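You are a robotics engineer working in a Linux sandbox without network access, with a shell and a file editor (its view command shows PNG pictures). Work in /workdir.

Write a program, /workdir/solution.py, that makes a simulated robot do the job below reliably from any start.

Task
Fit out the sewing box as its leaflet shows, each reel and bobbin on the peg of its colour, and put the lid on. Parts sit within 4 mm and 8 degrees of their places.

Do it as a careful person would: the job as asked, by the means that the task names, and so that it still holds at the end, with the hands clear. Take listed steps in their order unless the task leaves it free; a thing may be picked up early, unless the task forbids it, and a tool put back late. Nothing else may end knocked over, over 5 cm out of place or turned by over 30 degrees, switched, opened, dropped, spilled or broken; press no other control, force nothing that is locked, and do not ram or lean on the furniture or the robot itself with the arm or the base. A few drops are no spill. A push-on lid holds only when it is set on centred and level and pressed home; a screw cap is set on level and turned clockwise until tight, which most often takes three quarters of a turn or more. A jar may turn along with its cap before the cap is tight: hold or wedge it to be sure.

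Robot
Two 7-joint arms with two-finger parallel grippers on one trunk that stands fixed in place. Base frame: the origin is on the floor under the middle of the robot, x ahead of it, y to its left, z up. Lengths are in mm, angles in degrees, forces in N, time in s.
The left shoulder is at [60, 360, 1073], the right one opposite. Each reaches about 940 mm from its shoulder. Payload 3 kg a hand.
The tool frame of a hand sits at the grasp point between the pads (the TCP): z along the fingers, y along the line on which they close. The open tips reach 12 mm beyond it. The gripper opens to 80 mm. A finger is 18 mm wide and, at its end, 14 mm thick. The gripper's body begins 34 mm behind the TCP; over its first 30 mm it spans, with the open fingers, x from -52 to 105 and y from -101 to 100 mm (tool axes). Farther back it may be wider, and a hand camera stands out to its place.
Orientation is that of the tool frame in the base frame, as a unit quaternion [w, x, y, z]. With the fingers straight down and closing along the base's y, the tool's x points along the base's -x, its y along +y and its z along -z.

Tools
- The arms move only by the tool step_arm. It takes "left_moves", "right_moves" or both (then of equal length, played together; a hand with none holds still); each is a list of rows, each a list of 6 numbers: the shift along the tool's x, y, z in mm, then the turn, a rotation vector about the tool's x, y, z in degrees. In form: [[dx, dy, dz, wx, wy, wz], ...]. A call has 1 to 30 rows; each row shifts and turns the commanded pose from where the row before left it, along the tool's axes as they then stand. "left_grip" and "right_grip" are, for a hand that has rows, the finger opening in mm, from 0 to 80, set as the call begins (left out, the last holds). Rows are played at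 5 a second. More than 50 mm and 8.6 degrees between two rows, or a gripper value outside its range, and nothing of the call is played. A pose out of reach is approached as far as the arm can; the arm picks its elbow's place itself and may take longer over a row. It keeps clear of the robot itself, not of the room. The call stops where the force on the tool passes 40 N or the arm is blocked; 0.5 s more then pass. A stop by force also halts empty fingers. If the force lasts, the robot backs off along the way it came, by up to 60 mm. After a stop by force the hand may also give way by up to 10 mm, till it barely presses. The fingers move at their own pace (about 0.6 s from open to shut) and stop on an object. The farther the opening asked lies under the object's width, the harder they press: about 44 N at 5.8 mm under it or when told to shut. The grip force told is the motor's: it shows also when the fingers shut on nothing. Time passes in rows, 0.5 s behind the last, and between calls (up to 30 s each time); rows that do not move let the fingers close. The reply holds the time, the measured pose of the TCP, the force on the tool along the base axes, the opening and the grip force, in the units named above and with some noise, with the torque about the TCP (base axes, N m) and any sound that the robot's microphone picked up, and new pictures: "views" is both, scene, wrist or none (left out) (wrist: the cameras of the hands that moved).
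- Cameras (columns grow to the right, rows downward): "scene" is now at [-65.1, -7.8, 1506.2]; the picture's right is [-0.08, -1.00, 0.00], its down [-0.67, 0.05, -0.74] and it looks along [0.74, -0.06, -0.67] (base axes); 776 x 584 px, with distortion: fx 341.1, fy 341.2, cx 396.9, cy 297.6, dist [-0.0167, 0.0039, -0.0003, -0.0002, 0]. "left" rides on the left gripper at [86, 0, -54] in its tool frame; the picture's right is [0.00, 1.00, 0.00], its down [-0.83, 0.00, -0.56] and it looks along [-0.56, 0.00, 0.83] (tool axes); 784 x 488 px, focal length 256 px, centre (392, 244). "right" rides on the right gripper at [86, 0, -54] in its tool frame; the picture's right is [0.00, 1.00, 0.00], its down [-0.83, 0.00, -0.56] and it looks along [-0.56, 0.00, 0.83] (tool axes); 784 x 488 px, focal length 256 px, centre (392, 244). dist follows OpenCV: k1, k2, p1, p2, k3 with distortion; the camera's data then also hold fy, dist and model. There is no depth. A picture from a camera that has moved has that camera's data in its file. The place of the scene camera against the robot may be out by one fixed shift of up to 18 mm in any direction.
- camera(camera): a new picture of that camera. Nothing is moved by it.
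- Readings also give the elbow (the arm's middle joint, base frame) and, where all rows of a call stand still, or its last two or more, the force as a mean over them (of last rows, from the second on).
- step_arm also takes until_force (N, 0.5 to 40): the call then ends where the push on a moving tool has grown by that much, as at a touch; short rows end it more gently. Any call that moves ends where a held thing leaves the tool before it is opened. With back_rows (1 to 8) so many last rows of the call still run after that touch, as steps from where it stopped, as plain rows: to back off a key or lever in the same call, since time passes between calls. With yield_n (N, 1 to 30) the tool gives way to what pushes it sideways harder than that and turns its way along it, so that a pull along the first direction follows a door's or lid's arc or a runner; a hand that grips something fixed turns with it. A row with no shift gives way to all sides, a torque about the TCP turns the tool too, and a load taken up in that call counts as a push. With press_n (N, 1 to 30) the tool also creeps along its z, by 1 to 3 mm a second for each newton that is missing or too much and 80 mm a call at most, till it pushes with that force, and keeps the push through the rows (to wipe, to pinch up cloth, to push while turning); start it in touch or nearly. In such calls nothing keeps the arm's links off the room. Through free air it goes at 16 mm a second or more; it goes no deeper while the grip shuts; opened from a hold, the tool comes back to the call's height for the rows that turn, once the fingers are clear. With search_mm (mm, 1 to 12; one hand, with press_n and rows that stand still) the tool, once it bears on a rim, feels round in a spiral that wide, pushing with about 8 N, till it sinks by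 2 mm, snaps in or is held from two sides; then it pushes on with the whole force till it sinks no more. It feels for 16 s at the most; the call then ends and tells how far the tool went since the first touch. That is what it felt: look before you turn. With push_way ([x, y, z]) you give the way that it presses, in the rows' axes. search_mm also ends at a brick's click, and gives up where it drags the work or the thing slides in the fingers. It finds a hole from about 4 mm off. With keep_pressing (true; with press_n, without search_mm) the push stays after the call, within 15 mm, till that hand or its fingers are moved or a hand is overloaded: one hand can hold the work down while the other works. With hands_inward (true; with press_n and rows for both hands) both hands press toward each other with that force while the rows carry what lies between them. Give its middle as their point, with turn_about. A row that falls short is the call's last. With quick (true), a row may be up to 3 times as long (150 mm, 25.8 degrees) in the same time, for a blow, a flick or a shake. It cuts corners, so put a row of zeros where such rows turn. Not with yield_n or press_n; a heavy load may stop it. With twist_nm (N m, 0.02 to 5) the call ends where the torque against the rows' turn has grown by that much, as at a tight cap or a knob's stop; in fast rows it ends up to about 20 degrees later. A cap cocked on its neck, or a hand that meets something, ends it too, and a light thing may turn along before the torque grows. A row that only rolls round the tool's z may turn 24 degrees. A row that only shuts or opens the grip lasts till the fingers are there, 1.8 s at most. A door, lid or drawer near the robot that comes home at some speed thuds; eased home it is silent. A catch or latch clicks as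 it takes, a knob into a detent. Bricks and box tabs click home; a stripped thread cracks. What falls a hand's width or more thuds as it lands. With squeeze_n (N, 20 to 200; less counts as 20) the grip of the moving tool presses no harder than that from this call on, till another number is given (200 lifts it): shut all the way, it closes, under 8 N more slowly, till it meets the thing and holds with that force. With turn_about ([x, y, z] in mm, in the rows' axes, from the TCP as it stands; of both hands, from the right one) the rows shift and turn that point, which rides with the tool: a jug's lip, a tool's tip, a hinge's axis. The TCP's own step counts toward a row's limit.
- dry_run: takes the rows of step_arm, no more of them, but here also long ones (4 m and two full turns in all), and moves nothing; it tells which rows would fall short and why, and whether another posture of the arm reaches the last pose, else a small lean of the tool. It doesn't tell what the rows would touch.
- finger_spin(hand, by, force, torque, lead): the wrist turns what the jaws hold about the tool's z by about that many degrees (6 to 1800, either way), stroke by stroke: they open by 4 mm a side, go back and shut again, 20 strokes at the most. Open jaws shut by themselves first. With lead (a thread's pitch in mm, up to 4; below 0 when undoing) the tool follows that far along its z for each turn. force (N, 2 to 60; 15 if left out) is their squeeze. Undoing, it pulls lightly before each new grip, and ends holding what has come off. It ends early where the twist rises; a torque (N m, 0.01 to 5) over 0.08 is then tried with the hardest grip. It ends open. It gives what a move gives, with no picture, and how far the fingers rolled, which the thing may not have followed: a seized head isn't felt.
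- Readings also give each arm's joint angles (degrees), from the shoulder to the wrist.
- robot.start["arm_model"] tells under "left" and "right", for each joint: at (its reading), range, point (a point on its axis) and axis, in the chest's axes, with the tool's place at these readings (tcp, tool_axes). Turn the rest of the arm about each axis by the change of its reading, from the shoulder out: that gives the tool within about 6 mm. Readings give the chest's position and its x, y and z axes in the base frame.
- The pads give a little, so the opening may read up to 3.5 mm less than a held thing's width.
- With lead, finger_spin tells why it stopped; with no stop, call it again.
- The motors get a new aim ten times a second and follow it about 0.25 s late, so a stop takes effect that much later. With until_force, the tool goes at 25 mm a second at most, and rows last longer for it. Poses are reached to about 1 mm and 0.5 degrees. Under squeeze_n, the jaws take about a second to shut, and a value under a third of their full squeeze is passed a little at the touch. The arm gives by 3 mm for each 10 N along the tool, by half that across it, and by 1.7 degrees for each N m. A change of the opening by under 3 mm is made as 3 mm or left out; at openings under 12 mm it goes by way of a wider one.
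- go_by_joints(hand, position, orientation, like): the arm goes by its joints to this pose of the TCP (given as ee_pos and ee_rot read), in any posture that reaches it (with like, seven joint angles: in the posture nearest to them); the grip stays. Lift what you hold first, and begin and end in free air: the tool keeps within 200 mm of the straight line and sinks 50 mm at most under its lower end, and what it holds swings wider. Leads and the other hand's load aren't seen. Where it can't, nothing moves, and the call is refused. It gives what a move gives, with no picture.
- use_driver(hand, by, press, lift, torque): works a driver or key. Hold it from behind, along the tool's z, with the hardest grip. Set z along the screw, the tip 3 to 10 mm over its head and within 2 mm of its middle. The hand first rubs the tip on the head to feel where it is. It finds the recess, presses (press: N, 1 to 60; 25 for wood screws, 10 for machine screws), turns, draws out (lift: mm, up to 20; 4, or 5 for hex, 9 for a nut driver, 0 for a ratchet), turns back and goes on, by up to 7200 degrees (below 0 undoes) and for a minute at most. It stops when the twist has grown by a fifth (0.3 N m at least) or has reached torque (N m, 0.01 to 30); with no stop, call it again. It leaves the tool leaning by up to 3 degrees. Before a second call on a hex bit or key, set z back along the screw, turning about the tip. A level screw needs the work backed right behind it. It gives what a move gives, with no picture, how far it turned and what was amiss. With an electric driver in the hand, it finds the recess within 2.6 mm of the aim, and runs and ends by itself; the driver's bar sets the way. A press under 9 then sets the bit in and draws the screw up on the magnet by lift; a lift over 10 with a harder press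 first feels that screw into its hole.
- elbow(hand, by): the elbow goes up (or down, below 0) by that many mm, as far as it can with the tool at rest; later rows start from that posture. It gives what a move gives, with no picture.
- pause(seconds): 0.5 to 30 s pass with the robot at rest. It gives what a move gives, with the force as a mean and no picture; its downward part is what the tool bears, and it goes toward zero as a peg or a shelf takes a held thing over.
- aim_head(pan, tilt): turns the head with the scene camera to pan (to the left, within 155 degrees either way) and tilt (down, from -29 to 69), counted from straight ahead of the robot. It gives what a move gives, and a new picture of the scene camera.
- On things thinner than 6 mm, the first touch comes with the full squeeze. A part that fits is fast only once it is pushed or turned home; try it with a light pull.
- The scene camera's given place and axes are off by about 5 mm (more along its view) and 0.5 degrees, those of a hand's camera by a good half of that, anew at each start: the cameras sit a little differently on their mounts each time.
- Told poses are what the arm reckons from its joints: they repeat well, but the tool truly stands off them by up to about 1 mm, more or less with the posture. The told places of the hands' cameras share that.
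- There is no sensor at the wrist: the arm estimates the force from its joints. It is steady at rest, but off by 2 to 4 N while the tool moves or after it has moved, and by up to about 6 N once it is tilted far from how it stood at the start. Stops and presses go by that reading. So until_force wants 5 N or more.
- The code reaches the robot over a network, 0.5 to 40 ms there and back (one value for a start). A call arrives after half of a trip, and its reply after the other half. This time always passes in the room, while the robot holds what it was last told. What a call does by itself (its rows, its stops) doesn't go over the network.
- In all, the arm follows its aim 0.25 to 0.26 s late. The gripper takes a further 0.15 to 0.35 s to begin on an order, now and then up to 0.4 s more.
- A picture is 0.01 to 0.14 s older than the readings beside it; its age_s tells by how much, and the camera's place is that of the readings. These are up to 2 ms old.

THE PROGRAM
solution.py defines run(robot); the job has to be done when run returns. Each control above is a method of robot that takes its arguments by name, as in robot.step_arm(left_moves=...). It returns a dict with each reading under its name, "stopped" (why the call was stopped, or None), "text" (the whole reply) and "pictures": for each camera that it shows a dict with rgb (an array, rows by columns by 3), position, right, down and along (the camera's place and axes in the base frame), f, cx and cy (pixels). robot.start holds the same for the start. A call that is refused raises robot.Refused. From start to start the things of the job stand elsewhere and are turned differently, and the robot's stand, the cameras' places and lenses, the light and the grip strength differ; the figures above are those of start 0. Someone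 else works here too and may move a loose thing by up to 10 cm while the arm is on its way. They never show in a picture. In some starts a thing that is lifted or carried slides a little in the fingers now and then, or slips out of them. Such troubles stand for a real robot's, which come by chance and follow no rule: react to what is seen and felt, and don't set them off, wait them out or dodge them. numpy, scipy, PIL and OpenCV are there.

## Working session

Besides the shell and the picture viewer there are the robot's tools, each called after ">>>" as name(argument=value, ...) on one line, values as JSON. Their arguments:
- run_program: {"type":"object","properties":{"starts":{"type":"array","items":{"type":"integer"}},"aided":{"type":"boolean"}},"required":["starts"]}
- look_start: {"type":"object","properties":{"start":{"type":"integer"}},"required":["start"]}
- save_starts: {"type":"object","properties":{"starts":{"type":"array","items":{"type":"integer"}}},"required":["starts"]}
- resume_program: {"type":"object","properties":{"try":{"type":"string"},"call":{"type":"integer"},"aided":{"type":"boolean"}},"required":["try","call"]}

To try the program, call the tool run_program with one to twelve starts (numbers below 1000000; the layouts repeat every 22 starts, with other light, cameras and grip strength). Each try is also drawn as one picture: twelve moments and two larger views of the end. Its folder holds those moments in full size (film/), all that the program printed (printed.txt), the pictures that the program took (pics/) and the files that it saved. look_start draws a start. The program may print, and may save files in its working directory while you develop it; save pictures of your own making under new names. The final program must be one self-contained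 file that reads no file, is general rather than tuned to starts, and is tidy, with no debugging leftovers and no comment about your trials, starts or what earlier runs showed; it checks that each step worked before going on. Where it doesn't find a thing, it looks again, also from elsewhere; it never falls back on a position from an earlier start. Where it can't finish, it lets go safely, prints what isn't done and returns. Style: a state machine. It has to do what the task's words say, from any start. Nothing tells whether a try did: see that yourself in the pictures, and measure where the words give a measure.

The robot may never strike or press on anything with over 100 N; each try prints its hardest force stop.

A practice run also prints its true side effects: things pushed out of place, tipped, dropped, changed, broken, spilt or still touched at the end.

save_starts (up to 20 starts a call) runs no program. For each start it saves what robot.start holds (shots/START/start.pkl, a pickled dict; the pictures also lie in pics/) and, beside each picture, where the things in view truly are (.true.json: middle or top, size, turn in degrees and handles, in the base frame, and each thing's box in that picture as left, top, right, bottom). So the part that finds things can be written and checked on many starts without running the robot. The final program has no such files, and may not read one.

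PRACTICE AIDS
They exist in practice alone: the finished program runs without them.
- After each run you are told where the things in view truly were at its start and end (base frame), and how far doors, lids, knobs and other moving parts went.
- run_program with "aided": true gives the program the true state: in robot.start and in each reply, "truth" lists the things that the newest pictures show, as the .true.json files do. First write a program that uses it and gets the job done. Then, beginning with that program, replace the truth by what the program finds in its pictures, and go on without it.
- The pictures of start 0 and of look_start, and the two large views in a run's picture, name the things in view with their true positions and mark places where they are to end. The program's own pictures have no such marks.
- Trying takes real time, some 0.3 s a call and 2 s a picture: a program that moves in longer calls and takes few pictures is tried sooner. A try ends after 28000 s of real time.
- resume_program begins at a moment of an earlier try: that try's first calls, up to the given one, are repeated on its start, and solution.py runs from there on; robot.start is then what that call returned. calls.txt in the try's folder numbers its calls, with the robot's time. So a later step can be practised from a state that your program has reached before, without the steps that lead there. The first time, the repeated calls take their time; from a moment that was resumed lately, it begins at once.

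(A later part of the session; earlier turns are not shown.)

```bash
cd /workdir && cat src/p6_planning.py; sed -n 1,260p src/p7_job.py
```

```text
# ---------------------------------------------------------------- choosing grips

ANYHOW, ALONG = range(0, 360, 10), (90, -90)
PADS = tuple(itertools.product((0, -3.5, 3.5, -6.5, 6.5), (0,), (0, 5, 9)))
TIPS = tuple(itertools.product((0, -6, 6), (0, -9, 9), (0,)))


@dataclasses.dataclass
class Grip:
    """Ways to hold a part."""
    width: float                # between the fingers
    heights: tuple              # over the part's foot of the spot that they close on, the best first
    symmetry: int = 10          # the least turn that leaves the part as it was
    headings: tuple = (0,)      # of the hand on the part
    offsets: tuple = (0,)       # of the spot along the part
    tilts: tuple = range(-45, 31, 5)
    pads: tuple = ((0, 0, 0),)  # where in the tool frame the spot may lie
    frame: np.ndarray = None    # the frame that all this is told in, if it is not the part's own

    def holds(self):
        """The tool poses in the part's frame, and what each costs."""
        spots = list(itertools.product(self.offsets, self.heights, self.headings))
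        holds = (np.array([pose(0, *spot) for spot in spots])[:, None, None]
                 @ np.array([tool_pose((0, 0, 0), 0, tilt) for tilt in self.tilts])[:, None]
                 @ inverse([pose(*pad) for pad in self.pads])).reshape(-1, 4, 4)
        costs = np.add.outer([0.08 * abs(y) + 0.3 * abs(z - self.heights[0]) for y, z, _ in spots],
                             np.tile(np.abs(self.pads) @ (0.5, 0.3, 0.3), len(self.tilts)))
        return holds if self.frame is None else self.frame @ holds, costs.ravel()

    def twins(self, T):
        return np.array([T @ pose(yaw=yaw) for yaw in range(0, 360, self.symmetry)])


@dataclasses.dataclass
class Step:
    """A step of the leaflet: where the part belongs and how it gets there."""
    receiver: str
    seat: np.ndarray            # the part's pose on the receiver
    entry: float                # how far over its seat the part meets the receiver
    fall: float                 # how far over its seat it may be let go
    grip: Grip
    lead: tuple = ()            # the way in, as shifts and turns from the seat in the receiver's axes
    loose: bool = False         # nothing holds it in its place
    soft: bool = False
    press: float = 0.0          # the force that sends it home


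def leaflet():
    """The steps in their order. A close fit is led in with one end low and clear, then drawn up to that wall."""
    depth = LIP_TOP - FLOOR
    divider_lead = ((2, 0, 30), (2, 0, 24), (-0.7, 0, 24), (-0.7, 0, 7))
    rack_lead = ((-3, 2.5, 33, 1.5), (-3, 2.5, 26.5, 1.5), (0.6, -1.2, 26.5, 1.5), (0.6, -1.2, 20, 1.5), (0, 0, 16))
    lid_lead = ((3.5, 3.5, 11, -1, 1.7), (3.5, 3.5, 5.7, -1, 1.7), (-1.5, -1.5, 5.7, -1, 1.7), (-1, -1, 2))
    steps = {'long divider': Step('box', pose(CROSS_X, 0, FLOOR), depth, 0,
                                  Grip(5, (22, 25), 180, ALONG, range(-90, 91, 15)))}
    for name, y in (('first short divider', GROOVE_Y), ('second short divider', -GROOVE_Y)):
        steps[name] = Step('box', pose(-19.7, y, FLOOR, 90), depth, 0,
                           Grip(5, (22, 25), 360, ALONG, range(-20, 21, 10)), divider_lead)
    steps['rack'] = Step('box', pose(RACK_X, 0, FLOOR), depth, 0, Grip(16, (53, 57), 360, ANYHOW), rack_lead)
    for colour, y in PEGS.items():
        steps[colour + ' reel'] = Step('rack', pose(0, y, BOARD), 52, 28, Grip(24, (28, 32, 36)))
    for colour, y in PEGS.items():
        steps[colour + ' bobbin'] = Step('rack', pose(0, y, BOARD + 36), 16, 7.5, Grip(19.5, (14, 15.5, 17)))
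    steps['needle case'] = Step('rack', pose(0, -POST_Y, BOARD - SOCKET), SOCKET, 3.5, Grip(16, (42, 47, 52)))
    steps['thimble'] = Step('rack', pose(0, POST_Y, 28), 13, 9, Grip(18, (15, 17, 19)))
    steps['pincushion'] = Step('box', pose(-26.5, 77, FLOOR), depth, 20, Grip(53, (28, 31)), loose=True, soft=True)
    steps['tape measure'] = Step('box', pose(-26.5, 0, FLOOR), depth, 20, Grip(52, (24, 21), 360, ANYHOW), loose=True)
    steps['button tin'] = Step('box', pose(-26.5, -77, FLOOR), depth, 20, Grip(54, (29, 26)), loose=True)
    steps['lid'] = Step('box', pose(0, 0, WALL_TOP), 5, 0, Grip(23, (71, 74), 360, ANYHOW), lid_lead, press=20)
    return steps


def edge_grip(divider, turn, headings, offsets):
    """The ways to take a divider that is turned over by this angle by its edges."""
    lying = divider.at(divider.rest(turn, 0))
    width, _, height = np.ptp(lying.corners(), axis=0)
    return Grip(width, np.linspace(13.7, max(height + 4, 15.7), 3), 360, headings, offsets, frame=inverse(lying.pose))


def fingertips(part):
    """The ways to set the fingertips on top of a part, to drag it along."""
    top = pose(*part.place[:2], part.corners()[:, 2].max())
    return Grip(0, (16, 19), 360, ANYHOW, pads=TIPS, frame=inverse(part.pose) @ top)


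def grips(part, step):
    """The usual grip for a part that stands, then those that suit it however it lies."""
    if part.upright:
        yield step.grip
    if part.name in SLOTS:
        turn = np.degrees(np.arctan2(-part.pose[2, 0], part.pose[2, 2]))
        yield edge_grip(part, turn, ALONG, np.linspace(-0.42, 0.42, 15) * part.size[1])
    elif part.round:
        heights = sorted(np.arange(3, part.size[2] - 2, 6), key=lambda z: abs(z - part.size[2] / 2))
        yield Grip(step.grip.width, heights, tilts=ANYHOW, pads=PADS)
    else:
        yield dataclasses.replace(step.grip, tilts=ANYHOW, pads=PADS)
    if part.round and not step.soft:
        yield Grip(part.size[2], (0,), 360, (0, 180), tilts=ANYHOW, pads=PADS, frame=screw([*part.centre, 90, 0, 0]))


MAP = tuple(int(cells * CELL) for cells in CELLS)
MARGINS = {2: 9.0, 4: 2.5, 7: 0.0}      # room around the hand, and what it costs to have no more
DRAGS = (4, 8, 12, 16, 20, 28, 40, 60, 80, 100)
SLACKS = (10, 5)                        # how much wider than a part the fingers open


@functools.cache
def hand_skin(opening):
    """Points on the hand in the tool frame, its body taken a little larger than it is."""
    points = np.vstack([solid.skin(4.0) for solid in hand_solids(opening)[:-1]])
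    points[points[:, 2] < -30, 2] += 3
    return thinned(points, 3.0)


def shadow(corners, low, shape):
    """Which cells of a patch of the map, beginning at the low cell, lie under the hull of the corners."""
    outline = cv2.convexHull(np.rint((corners[:, :2] - CORNER - low)[:, ::-1] * 16).astype(np.int32))
    return cv2.fillConvexPoly(np.zeros(np.maximum(shape, 1), np.uint8), outline, 1, shift=4)[:shape[0], :shape[1]] > 0


def ground_map(corners, table):
    """A map, in cells of 1 mm, of the height that the hand keeps to: the table among the job's things, higher
    around them, where other things may lie, and a steep bank behind them, where the leaflet stands."""
    outside = (~shadow(corners, 0, MAP)).astype(np.uint8)
    bank = 2.5 * (cv2.distanceTransform(outside, cv2.DIST_L2, 5) - 32)
    behind = np.minimum.accumulate(outside, axis=0) == 0
    behind[:int(np.percentile(corners[:, 0], 90) - CORNER[0])] = False
    return (table + 1.5 + np.clip(bank, 0, np.where(behind, 250, 30))).astype(np.float32)


def relief(things, ground, margin):
    """A map of the height that just clears the ground and all things within the margin."""
    heights = np.zeros_like(ground)
    for thing in things:
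        for solid in thing.solids:
            corners, planes = apply(thing.pose, solid.corners), solid.planes @ inverse(thing.pose)
            low, high = np.clip([corners.min(0)[:2] - CORNER - 1, corners.max(0)[:2] - CORNER + 2], 0, MAP).astype(int)
            patch = heights[low[0]:high[0], low[1]:high[1]]
            x, y = np.ogrid[:len(patch), :patch.shape[1]]
            top = np.min([-(a * (x + low[0] + CORNER[0]) + b * (y + low[1] + CORNER[1]) + d) / c
                          for a, b, c, d in planes if c > 0.3], axis=0)
            top = np.minimum(top, corners[:, 2].max()) + 3.5
            np.maximum(patch, top, patch, where=shadow(corners, low, patch.shape))
    return np.maximum(ground, cv2.dilate(heights, cv2.getStructuringElement(cv2.MORPH_ELLIPSE, (2 * margin + 1,) * 2)))


def rise_needed(heights, tools, points):
    """How much higher than each of the tool poses the points ride clear of a relief."""
    rises, points = np.zeros(len(tools)), np.c_[points, np.ones(len(points))].T.astype(np.float32)
    for k in range(0, len(tools), 200):
        x, y, z = (pose(*-CORNER) @ tools[k:k + 200])[:, :3].astype(np.float32).transpose(1, 0, 2) @ points
        rises[k:k + 200] = (cv2.remap(heights, y, x, cv2.INTER_NEAREST, None, cv2.BORDER_REPLICATE) - z).max(1)
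    return rises


def rate_poses(tools, arms, reliefs, points, fall=0.0, prior=None):
    """For tool poses reached from above: the cost for each arm, and how far short of each the hand has to stop.

    With the prior costs for each arm, only the most promising poses are looked at closely.
    """
    flat = tools.reshape(-1, 4, 4)
    strains, costs, rises = np.full((len(arms), len(flat)), np.inf), np.full(len(flat), np.inf), np.zeros(len(flat))
    left = np.flatnonzero((np.abs(flat[:, 2, 1]) < 0.52) & (flat[:, 2, 2] < -0.33))
    strains[:, left] = [arm.strain(flat[left]) for arm in arms]
    strains += 0 if prior is None else prior.reshape(strains.shape)
    left = np.flatnonzero(np.isfinite(strains.min(0)))
    left = left[rise_needed(reliefs[min(reliefs)], flat[left], points[::19]) <= fall]
    if prior is not None:
        left = left[np.argsort(strains.min(0)[left])[:4000]]
    for margin, heights in reliefs.items():
        rise = np.maximum(rise_needed(heights, flat[left], points), 0)
        left, rise = left[rise <= fall], rise[rise <= fall]
        cost = MARGINS[margin] + 0.25 * rise
        better = cost < costs[left]
        costs[left[better]], rises[left[better]] = cost[better], rise[better]
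    return (strains + costs).reshape(len(arms), *tools.shape[:-2]), rises.reshape(tools.shape[:-2])


@dataclasses.dataclass
class Plan:
    cost: float
    part: Thing
    grip: Grip
    opening: int
    arm: Arm
    hold: np.ndarray            # the tool's pose in the part's frame
    start: np.ndarray           # the part's pose now and where it is let go, each turned to suit the grip
    goal: np.ndarray
    rest: np.ndarray            # where it then comes to rest
    fall: float


def plans(part, grip, targets, others, arms, ground, fall=0.0):
    """For each target the cheapest way, if any, to bring the part there with the hand clear of all else, the best
    first. A target is the pose in which the part is to rest, followed by those from which it comes to the same."""
    holds, hold_costs = grip.holds()
    starts = np.vstack([grip.twins(T) for T in (part.pose, part.flipped(1))[:1 + part.reversible]])
    reliefs, own = {margin: relief(others, ground, margin) for margin in MARGINS}, relief([part], ground, 0)
    around = {margin: np.maximum(heights, own) for margin, heights in reliefs.items()}
    for opening in (round(grip.width + slack) for slack in SLACKS):
        points, found = hand_skin(opening), []
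        picks = rate_poses(starts[:, None] @ holds, arms, around, points)[0] + hold_costs
        usable = np.flatnonzero(np.isfinite(picks.min((0, 1))))
        for goals in targets if len(usable) else ():
            leans = 1 - goals[:, 2, :3] @ goals[0, 2, :3]
            prior = picks[..., usable].min(1, keepdims=True) + 8 * leans[:, None] / max(leans.max(), 0.01)
            totals, rises = rate_poses(goals[:, None] @ holds[usable], arms, reliefs, points, fall, prior)
            arm, end, k = np.unravel_index(totals.argmin(), totals.shape)
            if np.isfinite(totals.min()):
                found.append(Plan(totals.min(), part, grip, opening, arms[arm], holds[usable[k]],
                                  starts[picks[arm, :, usable[k]].argmin()], goals[end], goals[0], rises[end, k]))
        yield from sorted(found, key=lambda plan: plan.cost)


def free_spots(part, rest, others, ground, wish):
    """Shifts that bring the part, lying as the rest tells, onto bare table: with room and near the wish first."""
    points = thinned(apply(rest, part.skin) * (1, 1, 0), 4.0) + (0, 0, ground.min())
    spots = np.array([pose(*(wish[:2] + way)) for way in itertools.product(range(-60, 181, 10), range(-400, 401, 10))])
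    costs = np.full(len(spots), np.inf)
    edge = cv2.dilate(ground, np.ones((61, 61)))
    for margin, cost in ((6, 200), (15, 100), (35, 0)):
        costs[rise_needed(relief(others, edge, margin), spots, points) < 1] = cost
    costs += norm(spots[:, :2, 3] - wish[:2])
    while np.isfinite(costs.min()):
        spot = spots[costs.argmin()]
        yield spot
        costs[norm(spots[:, :2, 3] - spot[:2, 3]) < 40] = np.inf


def roomier(part, others, arms, ground):
    """Poses to which the part can be dragged so that it lies flat with room for the hand across it, the best first."""
    reliefs = {margin: relief(others, ground, margin) for margin in MARGINS}

    def heights_under(shift):
        cells = apply(shift, outline)[:, :2] - CORNER
        return ndimage.map_coordinates(reliefs[min(reliefs)], cells.T, order=0, mode='nearest')

    outline = thinned(apply(part.pose, part.skin) * (1, 1, 0), 2.5)
    floor, drags, efforts = heights_under(np.eye(4)).min(), [np.eye(4)], [-1]
    for heading, length, turn in itertools.product(np.radians(range(0, 360, 15)), DRAGS, (0, -45, 45, -90, 90)):
        motion = np.array([length * np.cos(heading), length * np.sin(heading), 0, 0, 0, turn])
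        way = [screw(share * motion, part.place) for share in np.linspace(0, 1, 8)]
        overlap = np.array([np.mean(heights_under(shift) > floor + 3) for shift in way])
        if overlap[-1] == 0 and (overlap - np.minimum.accumulate(overlap)).max() < 0.04:
            drags.append(way[-1])
            efforts.append(0.03 * (length + abs(turn)))
    flat = part.at(part.levelled())
    widths = np.array([np.ptp(apply(pose(yaw=-yaw), flat.corners())[:, 1]) for yaw in ANYHOW])
    spot = (*flat.place[:2], floor + max(np.ptp(flat.corners()[:, 2]) / 2 + 5.5, 13))
    tools = np.array([tool_pose(spot, yaw, tilt) for yaw, width in zip(ANYHOW, widths) for tilt in (-25, 0, 25)
                      if width < widths.min() + 1])
    points = hand_skin(min(round(widths.min()) + min(SLACKS), 80))
    costs = rate_poses(np.array(drags)[:, None] @ tools, arms, reliefs, points)[0].min((0, 2)) + efforts
    return [drags[k] @ part.pose for k in np.argsort(costs)[:8] if costs[k] < costs[0]]


# ---------------------------------------------------------------- the job

TABLE_GUESS = 740.0
SURVEY = ((645, 280, 965, 0), (765, 330, 925, 0), (700, 340, 925, -45), (703, 68, 925, -15))
SECOND_SURVEY = ((620, 130, 940, 30), (760, 180, 900, -10), (680, 450, 920, 15), (560, 200, 900, -20))
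CLOSE_SURVEY = ((-20, 70, -25), (40, 0, 0), (-20, -70, 25))
SEARCH_ORDER = ('box', 'lid', 'rack', 'holder', 'button tin', 'tape measure', 'pincushion', 'needle case',
                *(colour + ' reel' for colour in PEGS), 'thimble', *(colour + ' bobbin' for colour in PEGS))
SEEN = 0.42           # the share of its outline that shows a thing to be where it is expected
FOUND = 0.56          # how well a thing has to be seen where it is not expected
FOUND_AGAIN = 0.62    # the same for a part that may lie any way
SURE = 0.8            # how well a part has to be seen to need no second look
SEATED = 3.3          # how far a part may be from its place
CENTRED = 2.1         # how far a loose part may be from it without being moved again
DRAW_LIMIT = 42.0     # how far the box may be drawn toward the robot
WELL_IN = 13.0        # from how far in a part cannot fall out
NUDGES = ((0, 0), (1, 0), (-1, 0), (0, 1), (0, -1))
TRIES = 14


class Slipped(Exception):
    """The part has left the fingers."""


class Job:
    """The state machine: each state is a method that gives the next state."""

    def __init__(self, robot):
        self.arms = [Arm(robot, 'left'), Arm(robot, 'right')]
        self.models = {name: Thing(name, solids) for name, solids in catalogue().items()}
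        self.steps = leaflet()
        self.things, self.fitted, self.lifted, self.tries = {}, [], set(), collections.Counter()
        self.table, self.ground = TABLE_GUESS, np.full(MAP, TABLE_GUESS + 80, np.float32)
        self.box_start = self.extent = None
        self.arm = self.part = self.plan = self.receiver = self.seat = None
        self.hold = self.sight = self.held_shape = self.offered = None
        self.levels, self.jammed, self.box_seen = [], False, True

    # ------------------------------------------------------------ what is where

    @property
    def step(self):
        return self.steps[self.part.name]

    def others(self, *things):
        names = [thing.name for thing in things]
        return [thing for name, thing in self.things.items() if name not in names]

    def assembly(self):
        return [self.things[name] for name in ('box', *self.fitted)]

    def next_step(self):
        return next((name for name in self.steps if name not in self.fitted), None)

    def due(self, part):
        """Tells whether the part can have got to its place."""
        return part.name == self.next_step() and part.name in self.lifted

    def seat_of(self, part):
        step = self.steps[part.name]
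        return self.things[step.receiver].pose @ step.seat

    def aloft(self, at):
        return at[2, 3] > self.table + 150

    def forecourt(self):
        """The spot in front of the box where things are best set down."""
        return self.box_start - (DRAW_LIMIT + 130, 0, 0)

    def map_ground(self):
        corners = np.vstack([thing.corners() for thing in self.others()])
        self.extent = corners if self.extent is None else np.vstack([self.extent, corners])
        self.ground = ground_map(self.extent, self.table)

    def room_to_draw(self):
        """How far the box can still be drawn toward the robot, and the thing that it then comes up to."""
        box, loose = self.things['box'], self.others(*self.assembly())
        left = int(DRAW_LIMIT - norm((box.place - self.box_start)[:2]))
        for distance in range(left):
            points = apply(pose(-distance - 1) @ box.pose, box.skin)
            points = points[points[:, 0] < points[:, 0].min() + 15]
            for thing in loose:
                if gap(points, [thing]) < 6:
                    return distance, thing
        return max(left, 0), None

    def plans(self, part, grip, targets):
        return plans(part, grip, targets, self.others(part), self.arms, self.ground)

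    def plan_fitting(self, part, giver=None):
        """How a hand can take the part, as it stands or from the giver's hand, and fit it; or None."""
        step, others = self.steps[part.name], self.others(part, giver) + [giver] if giver else self.others(part)
        arms = [arm for arm in self.arms if not giver or arm.side != giver.name]
        target = step.grip.twins(self.seat_of(part))
        return next(plans(part, step.grip, [target], others, arms, self.ground, step.fall), None)

    def table_targets(self, part, turn):
        """Targets on bare table in front of the box, at which the part lies turned over by this angle."""
        box = self.things['box']
        drawn = box.at(pose(self.box_start[0] - DRAW_LIMIT - box.place[0]) @ box.pose)
        spins = range(0, 360, 20) if part.round and turn % 180 == 0 else (0,)
        ways = np.array([pose(yaw=spin) @ part.rest(turn + lean, self.table)
                         for lean in part.leans(turn) for spin in spins])
        targets = []
        for headed in (pose(yaw=yaw) @ ways for yaw in (range(0, 360, 45) if len(spins) == 1 else (0,))):
            spots = free_spots(part, headed[0], self.others(part) + [drawn], self.ground, self.forecourt())
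            targets += [spot @ headed for spot in itertools.islice(spots, 4)]
        return targets

    def set_asides(self, part):
        return self.plans(part, self.steps[part.name].grip, self.table_targets(part, 0))

    def turnovers(self, part):
        """The ways for one hand to hold a flat divider up on its edge for the other, the best first."""
        end, found = min(part.size[1] / 2 - 9, 40), []
        for arm, heading, offset in itertools.product(self.arms, ALONG, (end, -end)):
            grip = edge_grip(part, -90 * np.sign(part.pose[2, 0]), (heading,), (offset,))
            plan = next(plans(part, grip, [part.pose[None]], self.others(part), [arm], self.ground), None)
            if plan:
                offer = max(arm.offers, key=lambda tool: (tool @ inverse(plan.hold))[2, 2])
                plan.goal = offer @ inverse(plan.hold)
                taking = self.plan_fitting(part.at(plan.goal), Thing(arm.side, hand_solids(22), offer))
                if taking:
                    found.append((plan.cost + taking.cost, plan))
        return [plan for _, plan in sorted(found, key=first)]

    def relays(self, part, turns):
        """Moves onto bare table, from where the part can be fitted or at least be brought to an earlier turn."""
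        for k, turn in enumerate(turns):
            targets = self.table_targets(part, turn)
            for grip in grips(part, self.steps[part.name]):
                for plan in self.plans(part, grip, targets):
                    rested = part.at(plan.rest)
                    if (self.plan_fitting(rested) if rested.upright else
                            part.name in SLOTS and self.turnovers(rested) or any(self.relays(rested, turns[:k]))):
                        yield plan

    def remedies(self, part):
        """Moves, of the part or of others, that may help where no one grip takes the part to its place."""
        step, seat, blocker = self.steps[part.name], self.seat_of(part), self.room_to_draw()[1]
        loose = [thing for thing in self.others(part, *self.assembly())
                 if thing.name in self.steps and not self.tries[thing.name, part.name]]
        if step.loose and lean_of(part.pose) < 45 and norm((part.place - seat[:3, 3])[:2]) < 25:
            turn = yaw_of(seat @ inverse(part.pose)) * (step.grip.symmetry == 360)
            goal = screw([*(seat - part.pose)[:2, 3], 0, 0, 0, turn], part.pose[:3, 3]) @ part.pose
            yield from self.plans(part, fingertips(part), [goal[None]])
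        if part.name in SLOTS and not part.upright:
            yield from self.turnovers(part)
        if part.name in SLOTS and part.upright and blocker in loose:
            yield from self.set_asides(blocker)
        yield from self.relays(part, part.turns)
        if part.upright and blocker in loose:
            yield from self.set_asides(blocker)
        for goal in roomier(part, self.others(part), self.arms, self.ground):
            yield from self.plans(part, fingertips(part), [goal[None]])
        for thing in sorted(loose, key=lambda thing: norm(thing.place - part.place)):
            if norm(thing.place - part.place) < 120 and thing.name not in SLOTS:
                yield from self.set_asides(thing)

    # ------------------------------------------------------------ moving

    def holding(self):
        return 0.6 * self.plan.grip.width - 1 < self.arm.opening < self.plan.grip.width + 4

    def mind_part(self):
        if self.hold is not None:
            self.part.pose = self.arm.pose @ inverse(self.hold)
            if not self.holding():
                raise Slipped

    def move(self, *poses, **options):
        """Tells whether nothing stopped the arm."""
        free = self.arm.follow(poses, **options)
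        self.mind_part()
        return free

    def use(self, arm):
        """Sends the arm last used home, if another is to work or if its shoulder has wound up."""
        if self.arm and (self.arm is not arm or max(abs(self.arm.joints[0]), abs(self.arm.joints[2])) > 100):
            self.travel(self.arm.home, 80)
            self.arm.swing(self.arm.home)
        self.arm = arm

    def arm_near(self, point):
        return self.arms[int(point[1] < 0)] if abs(point[1]) > 100 else self.arm

    def travel(self, goal, opening=None, land=True):
        """Goes up, over whatever stands in the way, and, if it is to land, all the way down to the goal.

        A held part is carried high enough to pass even if it sags and tips between the fingers.
        """
        arm = self.arm
        path, points = arm.path(goal), hand_skin(round(max(arm.opening, opening or 0)))
        if self.hold is None:
            heights = relief(self.others(), np.maximum(self.ground, self.table + 40), 15) + 15
        else:
            load = apply(inverse(self.hold), thinned(self.part.skin, 5))
            heights = relief(self.others(self.part), self.ground, 15) + 10 + 0.25 * float(norm(load).max())
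            points = np.vstack([points, load])
        levels = ndimage.maximum_filter1d(path[:, 2, 3] + rise_needed(heights, path, points), 5)
        levels = np.minimum(np.maximum.accumulate(levels), np.maximum.accumulate(levels[::-1])[::-1])
        path[:, 2, 3] = np.maximum(path[:, 2, 3], levels)
        if not ((path[0, 2, 3] < arm.pose[2, 3] + 1 or self.move(path[0], stride=15))
                and self.move(*path[1:], opening=opening)
                and (not land or path[-1, 2, 3] < goal[2, 3] + 1 or self.move(goal, until_force=12))):
            raise Hindered

    def take_back(self):
        """The divider that was offered is the giver's again."""
        self.arm, self.plan, self.hold, self.offered = self.offered.arm, self.offered, self.offered.hold, None
        del self.things[self.arm.side]

    def tool_at(self, x, y, z, roll=0, pitch=0):
        """The tool pose that holds the part this far from where it is to go, in the receiver's axes."""
        base, seat = (self.receiver.pose, self.seat) if self.receiver else (np.eye(4), self.plan.goal)
        return base @ screw([x, y, z, roll, pitch, 0], seat[:3, 3]) @ seat @ self.hold

    def entry(self):
        return self.step.entry if self.receiver else 8.0

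    # ------------------------------------------------------------ looking

    def look(self):
        view = self.arm.look()
        self.mind_part()
        return view

    def look_around(self, arm, viewpoints):
        self.use(arm)
        views = []
        for x, y, z, yaw in viewpoints:
            self.travel(arm.drawn_in(tool_pose((x, y * arm.sign, z), yaw * arm.sign, 0)), 80, land=False)
            views.append(self.look())
        return views

    def circle(self, thing):
        """Looks at the thing from all sides."""
        point, arm = thing.place, self.arm_near(thing.place)
        yaws = arm.sign * arm.bearing(point) - 45 + np.linspace(125, -125, 5)
        x, y, z = point[0], point[1] * arm.sign, max(self.table + 110, thing.corners()[:, 2].max() + 85)
        return self.look_around(arm, [(*apply(pose(x, y, z, yaw), (-50, 0, 0)), yaw) for yaw in yaws])

    def place(self, thing, at):
        """Takes note of where a thing is, and with a part of the box of all that is in it."""
        change = at @ inverse(thing.pose)
        for moved in self.assembly() if thing in self.assembly() else [thing]:
            moved.pose = change @ moved.pose

    def locate(self, thing, views, shift, rise=0.0):
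        """Corrects where a thing is, looking wider if it matches poorly. Tells whether it is seen."""
        drift = self.things['box'].pose[2, 3] - self.table if thing in self.assembly() else 0
        near, far = (thing.at(raised(thing.pose, -drift)) for _ in range(2))
        best = (fit(near, views, self.others(), thing.freedoms(shift, rise)), near)
        if best[0] < 0.65:
            best = max(best, (fit(far, views, self.others(), thing.freedoms(5, rise)) - 0.08, far), key=first)
        seen = best[0] > SEEN and presence(best[1], views, self.others()) > 0.4
        if seen:
            self.place(thing, best[1].pose)
```

```bash
cd /workdir && sed -n 261,700p src/p7_job.py
```

```text
        if seen and thing.name == 'box':
            self.levels.append(thing.pose[2, 3])
            self.table = np.median(self.levels)
        return seen

    def find_box(self, views):
        """Searches the views for the box with all that is in it. Tells whether it is found."""
        box = self.things['box']
        filled = box.at(box.pose)
        filled.marks = box.marks | {'walnut'}
        filled.solids = [Solid(apply(inverse(box.pose) @ thing.pose, solid.corners), solid.stuff)
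                         for thing in self.assembly() for solid in thing.solids]
        score, at = search(filled, views, self.others(*self.assembly()), self.table)
        if score > FOUND:
            self.place(box, at @ pose(yaw=180 * (abs(yaw_of(inverse(at) @ box.pose)) > 90)))
        return score > FOUND

    def locate_box(self, thing, views):
        """Locates the box or the rack in it, however far the box has been moved. Tells whether it is seen."""
        self.box_seen = (self.locate(thing, views, 2, 1) or presence(thing, views, self.others()) > 0.6
                         or self.find_box(views))
        return self.box_seen

    def sits(self, part, views):
        """Tells whether the part is seen at its place. The lid hides the box, but is only down if it is on."""
        step = self.steps[part.name]
        if not step.press:
            self.locate(self.things[step.receiver], views, 1, 1)
        seated, near, far = (part.at(self.seat_of(part)) for _ in range(3))
        freedoms = seated.freedoms(1.5, 1.5, min(120 / part.size.max(), 2))
        support, trial = fit(near, views, self.others(), freedoms), near
        if len(views) > 1:
            support, trial = max((support, near), (fit(far, views, self.others(), 3 * freedoms) - 0.08, far), key=first)
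        if support < 0.35 or presence(trial, views, self.others()) < 0.58:
            return False
        if step.press:
            return trial.pose[2, 3] < self.table + step.seat[2, 3] + 1.9
        if step.loose and self.tries[part.name] < 3 and norm((trial.place - seated.place)[:2]) > CENTRED:
            return False
        return norm(trial.place - seated.place) < SEATED and lean_of(trial.pose) < 6

    def enter(self, name, at, views):
        """Takes note of a thing that has been found."""
        known = self.things.get(name)
        thing = self.things[name] = self.models[name].at(at)
        if name == 'box':
            fit(thing, nearest_views(views, thing.place), [], thing.freedoms(2, 4))
            self.table = thing.pose[2, 3]
        elif name == 'lid' and abs(yaw_of(at)) > 90:
            thing.pose = at @ pose(yaw=180)
        elif name == 'tape measure' and thing.upright:
            thing.pose = at @ pose(yaw=yaw_of(inverse(at) @ known.pose) if known else 0)
            thing.pose = thing.pose @ pose(yaw=tab_heading(thing, nearest_views(views, thing.place, 5)))
        elif name == 'holder':
            thing.solids = holder_solids(False)
            for divider, x in SLOTS.items():
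                self.things[divider] = self.models[divider].at(at @ pose(x, 0, SLOT_FLOOR))

    def find_all(self, views, least=FOUND):
        """Searches the views for all things, standing on the table. Gives the names of those that are not found."""
        self.things = {}
        for name in SEARCH_ORDER:
            score, at = search(self.models[name], views, self.others(), self.table)
            if score > least:
                self.enter(name, at, views)
        return [name for name in SEARCH_ORDER if name not in self.things]

    def find_again(self, part, views):
        """Searches the views for a part, lying any way and anywhere. Gives how well it is seen, and its pose."""
        others = self.others(part)
        best = (0.0, part.pose) if part.name in SLOTS else search(part, views, others, self.table)
        return best if best[0] > SURE else max(best, hunt(part, views, others, self.table), key=first)

    def review_neighbours(self, part, views):
        """Corrects where the things around a lost part are, since it may have struck them."""
        for thing in self.others(part, *self.assembly()[1:]):
            if norm(thing.place - part.place) < 130 and not self.locate(thing, nearest_views(views, thing.place), 2):
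                score, at = self.find_again(thing, views) if thing.name in self.steps else (0, None)
                if score > SURE:
                    self.enter(thing.name, at, views)

    def sight_in_hand(self, view, start, scale=1.0):
        """Fits the held part to the view, beginning at this pose. Gives the share of its outline that is seen,
        and its pose in the tool frame."""
        tool, across, trial = self.arm.pose, self.arm.pose[:3, 1], self.held_shape.at(start)
        along, spin = np.cross(across, (0, 0, 1)), 0.0 if trial.round and trial.upright else 0.5
        freedoms = np.array([(0, 0, 1.5, 0, 0, 0), (*0.4 * along, 0, 0, 0), (*0.3 * across, 0, 0, 0),
                             (0, 0, 0, *1.5 * across), (0, 0, 0, *0.4 * along), (0, 0, 0, 0, 0, spin)])
        return fit(trial, [view], self.others(), scale * freedoms, 1.5, tool[:3, 3]), inverse(tool) @ trial.pose

    def follow_slide(self, view):
        """Takes note of how the part has moved between the fingers, if it clearly has."""
        tool, (support, before), shape = self.arm.pose, self.sight, self.held_shape
        unmoved = self.sight_in_hand(view, tool @ before, 0.05)[0]
        if unmoved >= 0.85 * support:
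            return
        swing = min(1500 / norm(self.part.corners() - tool[:3, 3]).max(), 20)
        sights = [self.sight_in_hand(view, screw([0, 0, -sink, *angle * tool[:3, 1]], tool[:3, 3]) @ tool @ before)
                  for sink in range(0, 17, 4) for angle in np.linspace(-swing, swing, 7)]
        least = max(unmoved + 0.15, 0.6 * support, max(map(first, sights)) - 0.06)
        rival = shape.at(tool @ before)
        moved, sight = max(((presence(shape.at(tool @ sight[1]), [view], self.others(), [rival]), sight)
                            for sight in sights if sight[0] > least), key=first, default=(0, None))
        if moved > 0.6:
            self.hold, self.sight = self.hold @ before @ inverse(sight[1]), sight
            self.mind_part()

    # ------------------------------------------------------------ states

    def survey(self):
        for self.arm in self.arms:
            self.arm.swing(self.arm.home)
            self.travel(self.arm.home, 80)
        self.arm, views = None, []
        for arm in self.arms:
            views += self.look_around(arm, SURVEY)
            arm.calibrate(views[-len(SURVEY):])
        missing = self.find_all(views)
        if missing:
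            for arm in self.arms[::-1]:
                views += self.look_around(arm, SECOND_SURVEY)
            missing = self.find_all(views) and self.find_all(views, SEEN)
        if missing:
            return self.give_up(f'not found: {", ".join(missing)}')
        self.box_start = self.things['box'].place
        self.map_ground()
        return self.choose

    def choose(self):
        name = self.next_step()
        if name is None:
            return self.finish
        if not self.box_seen:
            return self.search_box
        all_upright = all(thing.upright for thing in self.others())
        if 'thimble' not in self.fitted and all_upright and self.tries['draw'] < 5 and self.room_to_draw()[0] >= 6:
            return self.draw_box
        self.tries[name] += 1
        if self.tries[name] > TRIES:
            return self.give_up(f'the {name} would not go in')
        self.part, self.receiver = self.things[name], self.things[self.steps[name].receiver]
        self.plan = self.plan_fitting(self.part) if self.part.upright or name in SLOTS else None
        return self.approach if self.plan else self.make_way

    def make_way(self):
        """No one grip takes the part to its place: first moves it, or what is in its way."""
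        wanted = self.part
        for self.plan in self.remedies(wanted):
            self.part, self.receiver = self.plan.part, None
            self.tries[self.part.name, wanted.name] += 1
            return self.approach
        return self.give_up(f'no grip takes the {wanted.name} to its place')

    def draw_box(self):
        """Hooks the fingers behind the front wall and draws the box closer, so that the hands reach all of it."""
        self.tries['draw'] += 1
        box, distance, points = self.things['box'], self.room_to_draw()[0], hand_skin(30)
        hooks = np.array([tool_pose((-45, 0, LIP_TOP + 5), yaw, tilt)
                          for yaw in (0, 180) for tilt in range(-20, 21, 5)])
        costs = np.abs(angles_of(hooks)[1]) / 5
        for things, shift in ((self.others(), 0), (self.others(*self.assembly()), distance + 10)):
            reliefs = {margin: relief(things, self.ground, margin) for margin in MARGINS}
            costs = costs + rate_poses(pose(-shift) @ box.pose @ hooks, self.arms, reliefs, points)[0]
        if np.isinf(costs.min()):
            return self.choose
        arm, k = np.unravel_index(costs.argmin(), costs.shape)
        fingers = apply(hooks[k], points)
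        play = fingers[fingers[:, 2] < LIP_TOP, 0].min() + INSIDE[0]
        self.use(self.arms[arm])
        self.travel(raised(box.pose @ hooks[k], 70), 30)
        view = self.look()
        if not self.locate(box, [view], 2, 1):
            self.locate_box(box, [view])
        elif self.move(box.pose @ hooks[k], until_force=8):
            start = self.arm.pose
            self.move(pose(-distance - play) @ start, stride=4, until_force=20)
            for thing in self.assembly():
                thing.pose = pose(min(self.arm.pose[0, 3] - start[0, 3] + play, 0)) @ thing.pose
            self.move(pose(4) @ self.arm.pose)
        self.move(raised(self.arm.pose, 80))
        self.locate(box, [self.look()], 3, 1)
        return self.choose

    def approach(self):
        """Comes down on the part, and looks twice on the way."""
        part, hold = self.part, self.plan.hold
        part.pose = self.plan.start
        self.use(self.plan.arm)
        self.travel(raised(part.pose @ hold, 80), self.plan.opening)
        views = [self.look()]
        if not self.locate(part, views, 3):
            return self.back_off
        above = np.clip(part.corners()[:, 2].max() + 16 - (part.pose @ hold)[2, 3], 10, 35)
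        if not self.move(raised(part.pose @ hold, above), until_force=10):
            return self.back_off
        views.append(self.look())
        if presence(part, views[1:], self.others()) < 0.4 or not self.locate(part, views, 1, 1):
            return self.back_off
        self.move(raised(part.pose @ hold, above - 3))
        return self.descend

    def descend(self):
        goal = self.part.pose @ self.plan.hold
        self.move(goal, stride=3, until_force=8)
        if norm(self.arm.pose[:3, 3] - goal[:3, 3]) > 3:
            return self.back_off
        return self.grasp if self.plan.grip.width else self.drag

    def drag(self):
        """Presses on the part and draws it along."""
        arm, part, goal = self.arm, self.part, self.plan.goal
        self.move(raised(arm.pose, -25), stride=1, until_force=5)
        end = goal @ inverse(self.plan.start) @ arm.aim
        self.move(*[arm.aim] * 6, end, stride=max(norm((end - arm.aim)[:3, 3]) / 20, 1.5), press_n=5)
        arm.aim = arm.pose.copy()
        self.move(raised(arm.pose, 20), stride=4)
        self.move(raised(arm.pose, 60), opening=80)
        part.pose = goal
        return self.check

    def back_off(self):
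        self.hold = None
        self.arm.shunned.append(self.plan.start @ self.plan.hold)
        self.move(raised(self.arm.pose, 60), stride=10)
        return self.lay_down if self.offered else self.search_again

    def grasp(self):
        part, arm = self.part, self.arm
        arm.grip(0, squeeze_n=20 if self.step.soft else 200)
        if not self.holding():
            arm.grip(self.plan.opening)
            return self.back_off
        if self.offered:
            giver = self.offered.arm
            giver.grip(40)
            giver.follow([giver.pose @ pose(z=-110)], stride=15)
            self.offered = None
            del self.things[giver.side]
            giver.withdraw()
        view, across = self.look(), arm.pose[:3, 1]
        part.pose = pose(*across * (across @ (arm.pose[:3, 3] - (part.pose @ self.plan.hold)[:3, 3]))) @ part.pose
        self.held_shape = part.squashed((arm.opening + 1) / self.plan.grip.width) if self.step.soft else part
        fit(self.held_shape, [view], self.others(), [(*0.4 * across, 0, 0, 0), *part.freedoms(0.3)], 1, arm.pose[:3, 3])
        self.plan.start = part.pose = self.held_shape.pose
        self.hold, self.sight = inverse(part.pose) @ arm.pose, self.sight_in_hand(view, part.pose)
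        self.lifted.add(part.name)
        self.seat = inverse(self.receiver.pose) @ self.plan.goal if self.receiver else None
        return self.offer if self.aloft(self.plan.goal) else self.carry

    def offer(self):
        """Holds a divider that lay flat up on its edge, for the other hand to take."""
        arm, part = self.arm, self.part
        self.move(raised(arm.pose, 15), stride=4)
        self.travel(arm.home)
        there = arm.reach_out(self.plan.goal @ self.plan.hold)
        self.mind_part()
        self.things[arm.side] = arm.hand(arm.side)
        self.offered, self.plan = self.plan, self.plan_fitting(part, self.things[arm.side]) if there else None
        self.hold, self.receiver = None, self.things['box']
        if not self.plan:
            return self.lay_down
        self.arm, part.pose = self.plan.arm, self.plan.start
        self.travel(raised(part.pose @ self.plan.hold, 30), self.plan.opening)
        return self.descend

    def lay_down(self):
        """The other hand could not take the divider: it goes back to where it lay."""
        self.use(self.offered.arm)
        self.arm.withdraw()
        self.take_back()
        self.arm.shunned.append(self.plan.start @ self.plan.hold)
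        return self.put_back

    def carry(self):
        self.move(raised(self.arm.pose, 15), stride=4)
        self.travel(self.tool_at(0, 0, self.entry() + 40))
        self.tries['insert'] = 0
        return self.align

    def align(self):
        """Looks from two heights, and brings the part just over its place."""
        self.move(self.tool_at(0, 0, self.entry() + 40), stride=10, until_force=10)
        views = [self.look()]
        self.follow_slide(views[0])
        if self.receiver and not self.locate_box(self.receiver, views):
            return self.put_back
        if norm((self.tool_at(0, 0, 0) - self.arm.pose)[:2, 3]) > 15:
            return self.carry
        self.move(self.tool_at(0, 0, self.entry() + 8), stride=10, until_force=10)
        views.append(self.look())
        self.follow_slide(views[1])
        if self.receiver and not self.step.press:
            self.locate(self.receiver, views, 0.7, 1)
        return self.insert

    def insert(self):
        """Lowers the part by feel. Where it catches, aims again, each time a little to another side.

        A part that jams when it is well in is let go, to settle: pulling it out might lift the box.
        """
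        arm, entry, fall = self.arm, self.entry(), self.plan.fall
        nudge = pose(*apply(pose(yaw=angles_of(arm.pose)[0]), (*NUDGES[self.tries['insert']], 0)))
        lead = self.receiver and self.step.lead or ((0, 0, entry + 3), (0, 0, max(entry - 10, fall)))
        way = [nudge @ self.tool_at(*mark) for mark in (*lead, (0, 0, fall))]
        if self.move(way[0], until_force=10) and self.move(*way[1:-1], stride=1.3, until_force=8):
            self.move(way[-1], stride=2.5, until_force=8)
        self.tries['insert'] += 1
        shortfall = arm.pose[2, 3] - way[-1][2, 3]
        self.jammed = shortfall > 3
        if shortfall < max(2.4 + 0.4 * self.tries['insert'], entry - fall - WELL_IN):
            return self.release
        if not self.receiver and self.tries['insert'] > 2:
            return self.release
        self.move(raised(arm.pose, max(way[0][2, 3] - arm.pose[2, 3], 0) + 5), stride=3)
        return self.align if self.tries['insert'] < len(NUDGES) else self.put_back

    def put_back(self):
        """The part will not go in as it is held: takes it back to where it stood, or to the table, for a new grip."""
        part, plan = self.part, self.plan
        self.arm.shunned.append(plan.goal @ plan.hold)
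        if self.aloft(plan.start):
            rest = pose(yaw=yaw_of(plan.goal)) @ part.rest(0, self.table)
            plan.start = next(free_spots(part, rest, self.others(part), self.ground, self.forecourt())) @ rest
        self.receiver, plan.goal, plan.fall = None, plan.start, 0.0
        return self.carry

    def release(self):
        arm = self.arm
        if self.receiver and self.step.press:
            self.move(raised(arm.pose, -9), stride=1.2, until_force=self.step.press)
            self.move(raised(arm.pose, 0.5))
        self.part.pose = self.tool_at(0, 0, 0) @ inverse(self.hold)
        self.hold = None
        arm.grip(self.plan.opening)
        self.move(raised(arm.pose, 30), stride=5)
        self.move(raised(arm.pose, 45), opening=80)
        return self.check

    def check(self):
        if self.jammed or self.plan.grip is not self.step.grip:
            return self.search_again
        views = [self.look()]
        if norm(self.part.place - self.part.at(self.seat_of(self.part)).place) < 20:
            return self.accept if self.sits(self.part, views) else self.search_again
        return self.choose if self.locate(self.part, views, 2) else self.search_again

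    def accept(self):
        self.part.pose = self.seat_of(self.part)
        self.fitted.append(self.part.name)
        self.tries['retreat'] = 0
        for arm in self.arms:
            arm.shunned.clear()
        return self.choose

    def search_again(self):
        """The part is not where it was thought to be: looks around there, then all over the table."""
        part, arm = self.part, self.arm_near(self.part.place)
        x, y = np.clip(part.place[0], 600, 750), part.place[1] * arm.sign
        for arms, viewpoints in (([arm], [(x + dx, y + dy, 900, yaw) for dx, dy, yaw in CLOSE_SURVEY]),
                                 (self.arms, SURVEY), (self.arms, SECOND_SURVEY)):
            views = [view for arm in arms for view in self.look_around(arm, viewpoints)]
            self.review_neighbours(part, views)
            if self.due(part) and self.sits(part, nearest_views(views, self.seat_of(part)[:3, 3])):
                return self.accept
            score, at = self.find_again(part, views)
            if score > SEEN and (score < SURE or not part.at(at).upright or part.name in (*SLOTS, 'tape measure')):
                views = self.circle(part.at(at))
                score, at = max((score - 0.1, at), self.find_again(part.at(at), views), key=first)
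            if score > FOUND_AGAIN:
                self.enter(part.name, at, views)
                self.map_ground()
                return self.choose
        return self.give_up(f'not found: {part.name}')

    def search_box(self):
        """The box was not where it was thought to be: looks all over the table."""
        for viewpoints in (SURVEY, SECOND_SURVEY):
            views = [view for arm in self.arms for view in self.look_around(arm, viewpoints)]
            box = self.things['box']
            if self.locate_box(box, nearest_views(views, box.place)) or self.find_box(views):
                self.box_seen = True
                self.map_ground()
                return self.choose
        return self.give_up('not found: box')

    def retreat(self):
        """Something unforeseen has stopped the arm: lifts the hand clear, and begins the step anew."""
        self.tries['retreat'] += 1
        if self.tries['retreat'] > 4 or self.extent is None:
            return self.give_up('the arm is hindered')
        with contextlib.suppress(Hindered):
            self.move(raised(self.arm.pose, 50), stride=10)
        if self.offered:
            return self.lay_down
        if self.hold is None and self.plan:
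            self.arm.shunned.append(self.plan.start @ self.plan.hold)
        return self.choose if self.hold is None else self.put_back

    def give_up(self, reason):
        print(f'Stopped, {reason}. Not done: {", ".join(name for name in self.steps if name not in self.fitted)}.')
        return self.finish

    def finish(self):
        """Sets down whatever is still held, and takes the hand away."""
        if self.offered:
            self.take_back()
        arm = self.arm
        if self.hold is not None:
            self.hold = None
            with contextlib.suppress(Hindered):
                self.move(raised(arm.pose, self.table + 12 - arm.pose[2, 3]), stride=5, until_force=6)
            arm.grip(self.plan.opening)
            self.move(raised(arm.pose, 60), stride=10)
        self.travel(arm.home, 80)

    def advance(self, state):
        """Runs a state and gives the next one, which is a recovery if the state is cut short."""
        try:
            return state()
        except Slipped:
            return self.back_off
        except (Hindered, self.arms[0].robot.Refused):
            return None if state == self.finish else self.retreat


def run(robot):
    job = Job(robot)
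    state = job.survey
    while state:
        state = job.advance(state)
```

```bash
cd /workdir/tmp && cat sv.py; cat rp.py | head -80; cat pic.py; ls ../runs/030_start77 | head; ls ../runs/030_start77/pics | head -20
```

```text
# survey of every logged start with the present code
from rp import *
import os
def first_calls(d,n=24):
    f=open(d+'/calls.pkl','rb');return [pickle.load(f) for _ in range(n)]
def survey_views(d):
    C=first_calls(d);st=unpack(C[0][2])
    class R:
        start=st
        def step_arm(s,**k): return s.r
    rob=R();job=Job(rob);views=[]
    for arm in job.arms:
        vs=[]
        for n,kw,r in C[1:]:
            if arm.side in r.get('pictures',{}) and len(vs)<4 and r[arm.side+'_opening']>78: rob.r=unpack(r);vs.append(soldev._look(arm))
        arm.calibrate(vs);views+=vs
    return job,views
G=soldev.guesses;S0=soldev._search;rank={};SC={}
def g2(t,*a):
    g=G(t,*a);rank[t.name]=g;return g
def s2(t,*a):
    r=S0(t,*a);SC[t.name]=r[0];return r
if __name__=='__main__':
  soldev.guesses=g2;soldev.search=s2;D={}
  for d in sorted(glob.glob('/workdir/runs/0[12]*')+glob.glob('/workdir/runs/0[3-9]*')):
    if os.path.exists(d+'/calls.pkl'): D[int(d.split('start')[1])]=d
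  for s in sorted(D)[int(sys.argv[1])::2]:
    try: job,views=survey_views(D[s])
    except Exception as e: print(s,'ERR',repr(e)[:60]);continue
    miss=job.find_all(views);P=pickle.load(open(f'det{s%22}.pkl','rb'));o=[]
    for n,t in job.things.items():
        e=norm(P[n][:3,3]-t.pose[:3,3]);a=0 if t.round else wrap(yaw_of(P[n])-yaw_of(t.pose))
        if n=='lid': a=wrap(2*a)/2
        if e>6 or abs(a)>2.5: o.append(f'WRONG {n} {e:.0f} {a:.0f}')
        if n in rank:
            k=next((k for k,g in enumerate(rank[n]) if norm((g-t.pose)[:2,3])<12),99)
            if k>2: o.append(f'rank {n} {k}')
    print(s,len(views),miss or '',*o,{n:round(float(x),2) for n,x in SC.items() if x<.7} or '',flush=True)
import sys,pickle,glob,time
sys.path.insert(0,'/workdir/tmp')
import soldev
from soldev import *
from dev import draw,sheet
def calls(d,rgb=True):
    f=open(d+'/calls.pkl','rb');C=[]
    while True:
        try: c=pickle.load(f)
        except EOFError: break
        C.append(c)
    return C
def unpack(r):
    r=dict(r);r['pictures']={k:{**p,'rgb':cv2.imdecode(p['rgb'],1)} for k,p in r['pictures'].items()};return r
class Done(Exception): pass
class Fake:
    replay=True
    class Refused(Exception): pass
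    def __init__(s,d,stop=10**9):
        s.C=calls(d);s.start=unpack(s.C[0][2]);s.n=0;s.stop=stop
    def __getattr__(s,name):
        def call(**kw):
            if s.n+1>=len(s.C) or s.n>=s.stop: raise Done
            s.n+=1;n,k,r=s.C[s.n]
            if n!=name or set(k)!=set(kw): print('DIVERGED at',s.n);raise Done
            soldev._logcall(s.n,name,kw,r)
            return unpack(r)
        return call
def rundir(k,s): return f'/workdir/runs/{k:03d}_start{s}'
def replay(d,stop=10**9,hook=None,verbose=False):
    soldev._LOG[0]=sys.stdout if verbose else None
    job=Job(Fake(d,stop))
    try: soldev._drive(job,hook)
    except Done: pass
    return job
V=soldev._VIEWS
import sys,pickle,cv2,numpy as np
run,st=sys.argv[1:3];ks=[int(k) for k in sys.argv[3:]];f=open(f'/workdir/runs/{run}_start{st}/calls.pkl','rb');ims=[]
for k in range(max(ks)+1):
    n,kw,r=pickle.load(f)
    if k in ks:
        for p in r['pictures'].values(): ims.append(cv2.imdecode(p['rgb'],1)[...,::-1])
        print(k,[(t['name'],t['centre'],t['yaw'],t['tilt']) for t in r.get('truth',[]) if t['centre'][2]>900])
cv2.imwrite('/workdir/tmp/a.png',np.vstack(ims))
calls.pkl
calls.txt
film
film.png
log.txt
pics
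printed.txt
solution.py
000_left.json
000_left.png
000_right.json
000_right.png
000_scene.json
000_scene.png
007_left.json
007_left.png
010_left.json
010_left.png
012_left.json
012_left.png
015_left.json
015_left.png
020_right.json
020_right.png
023_right.json
023_right.png
025_right.json
025_right.png
```

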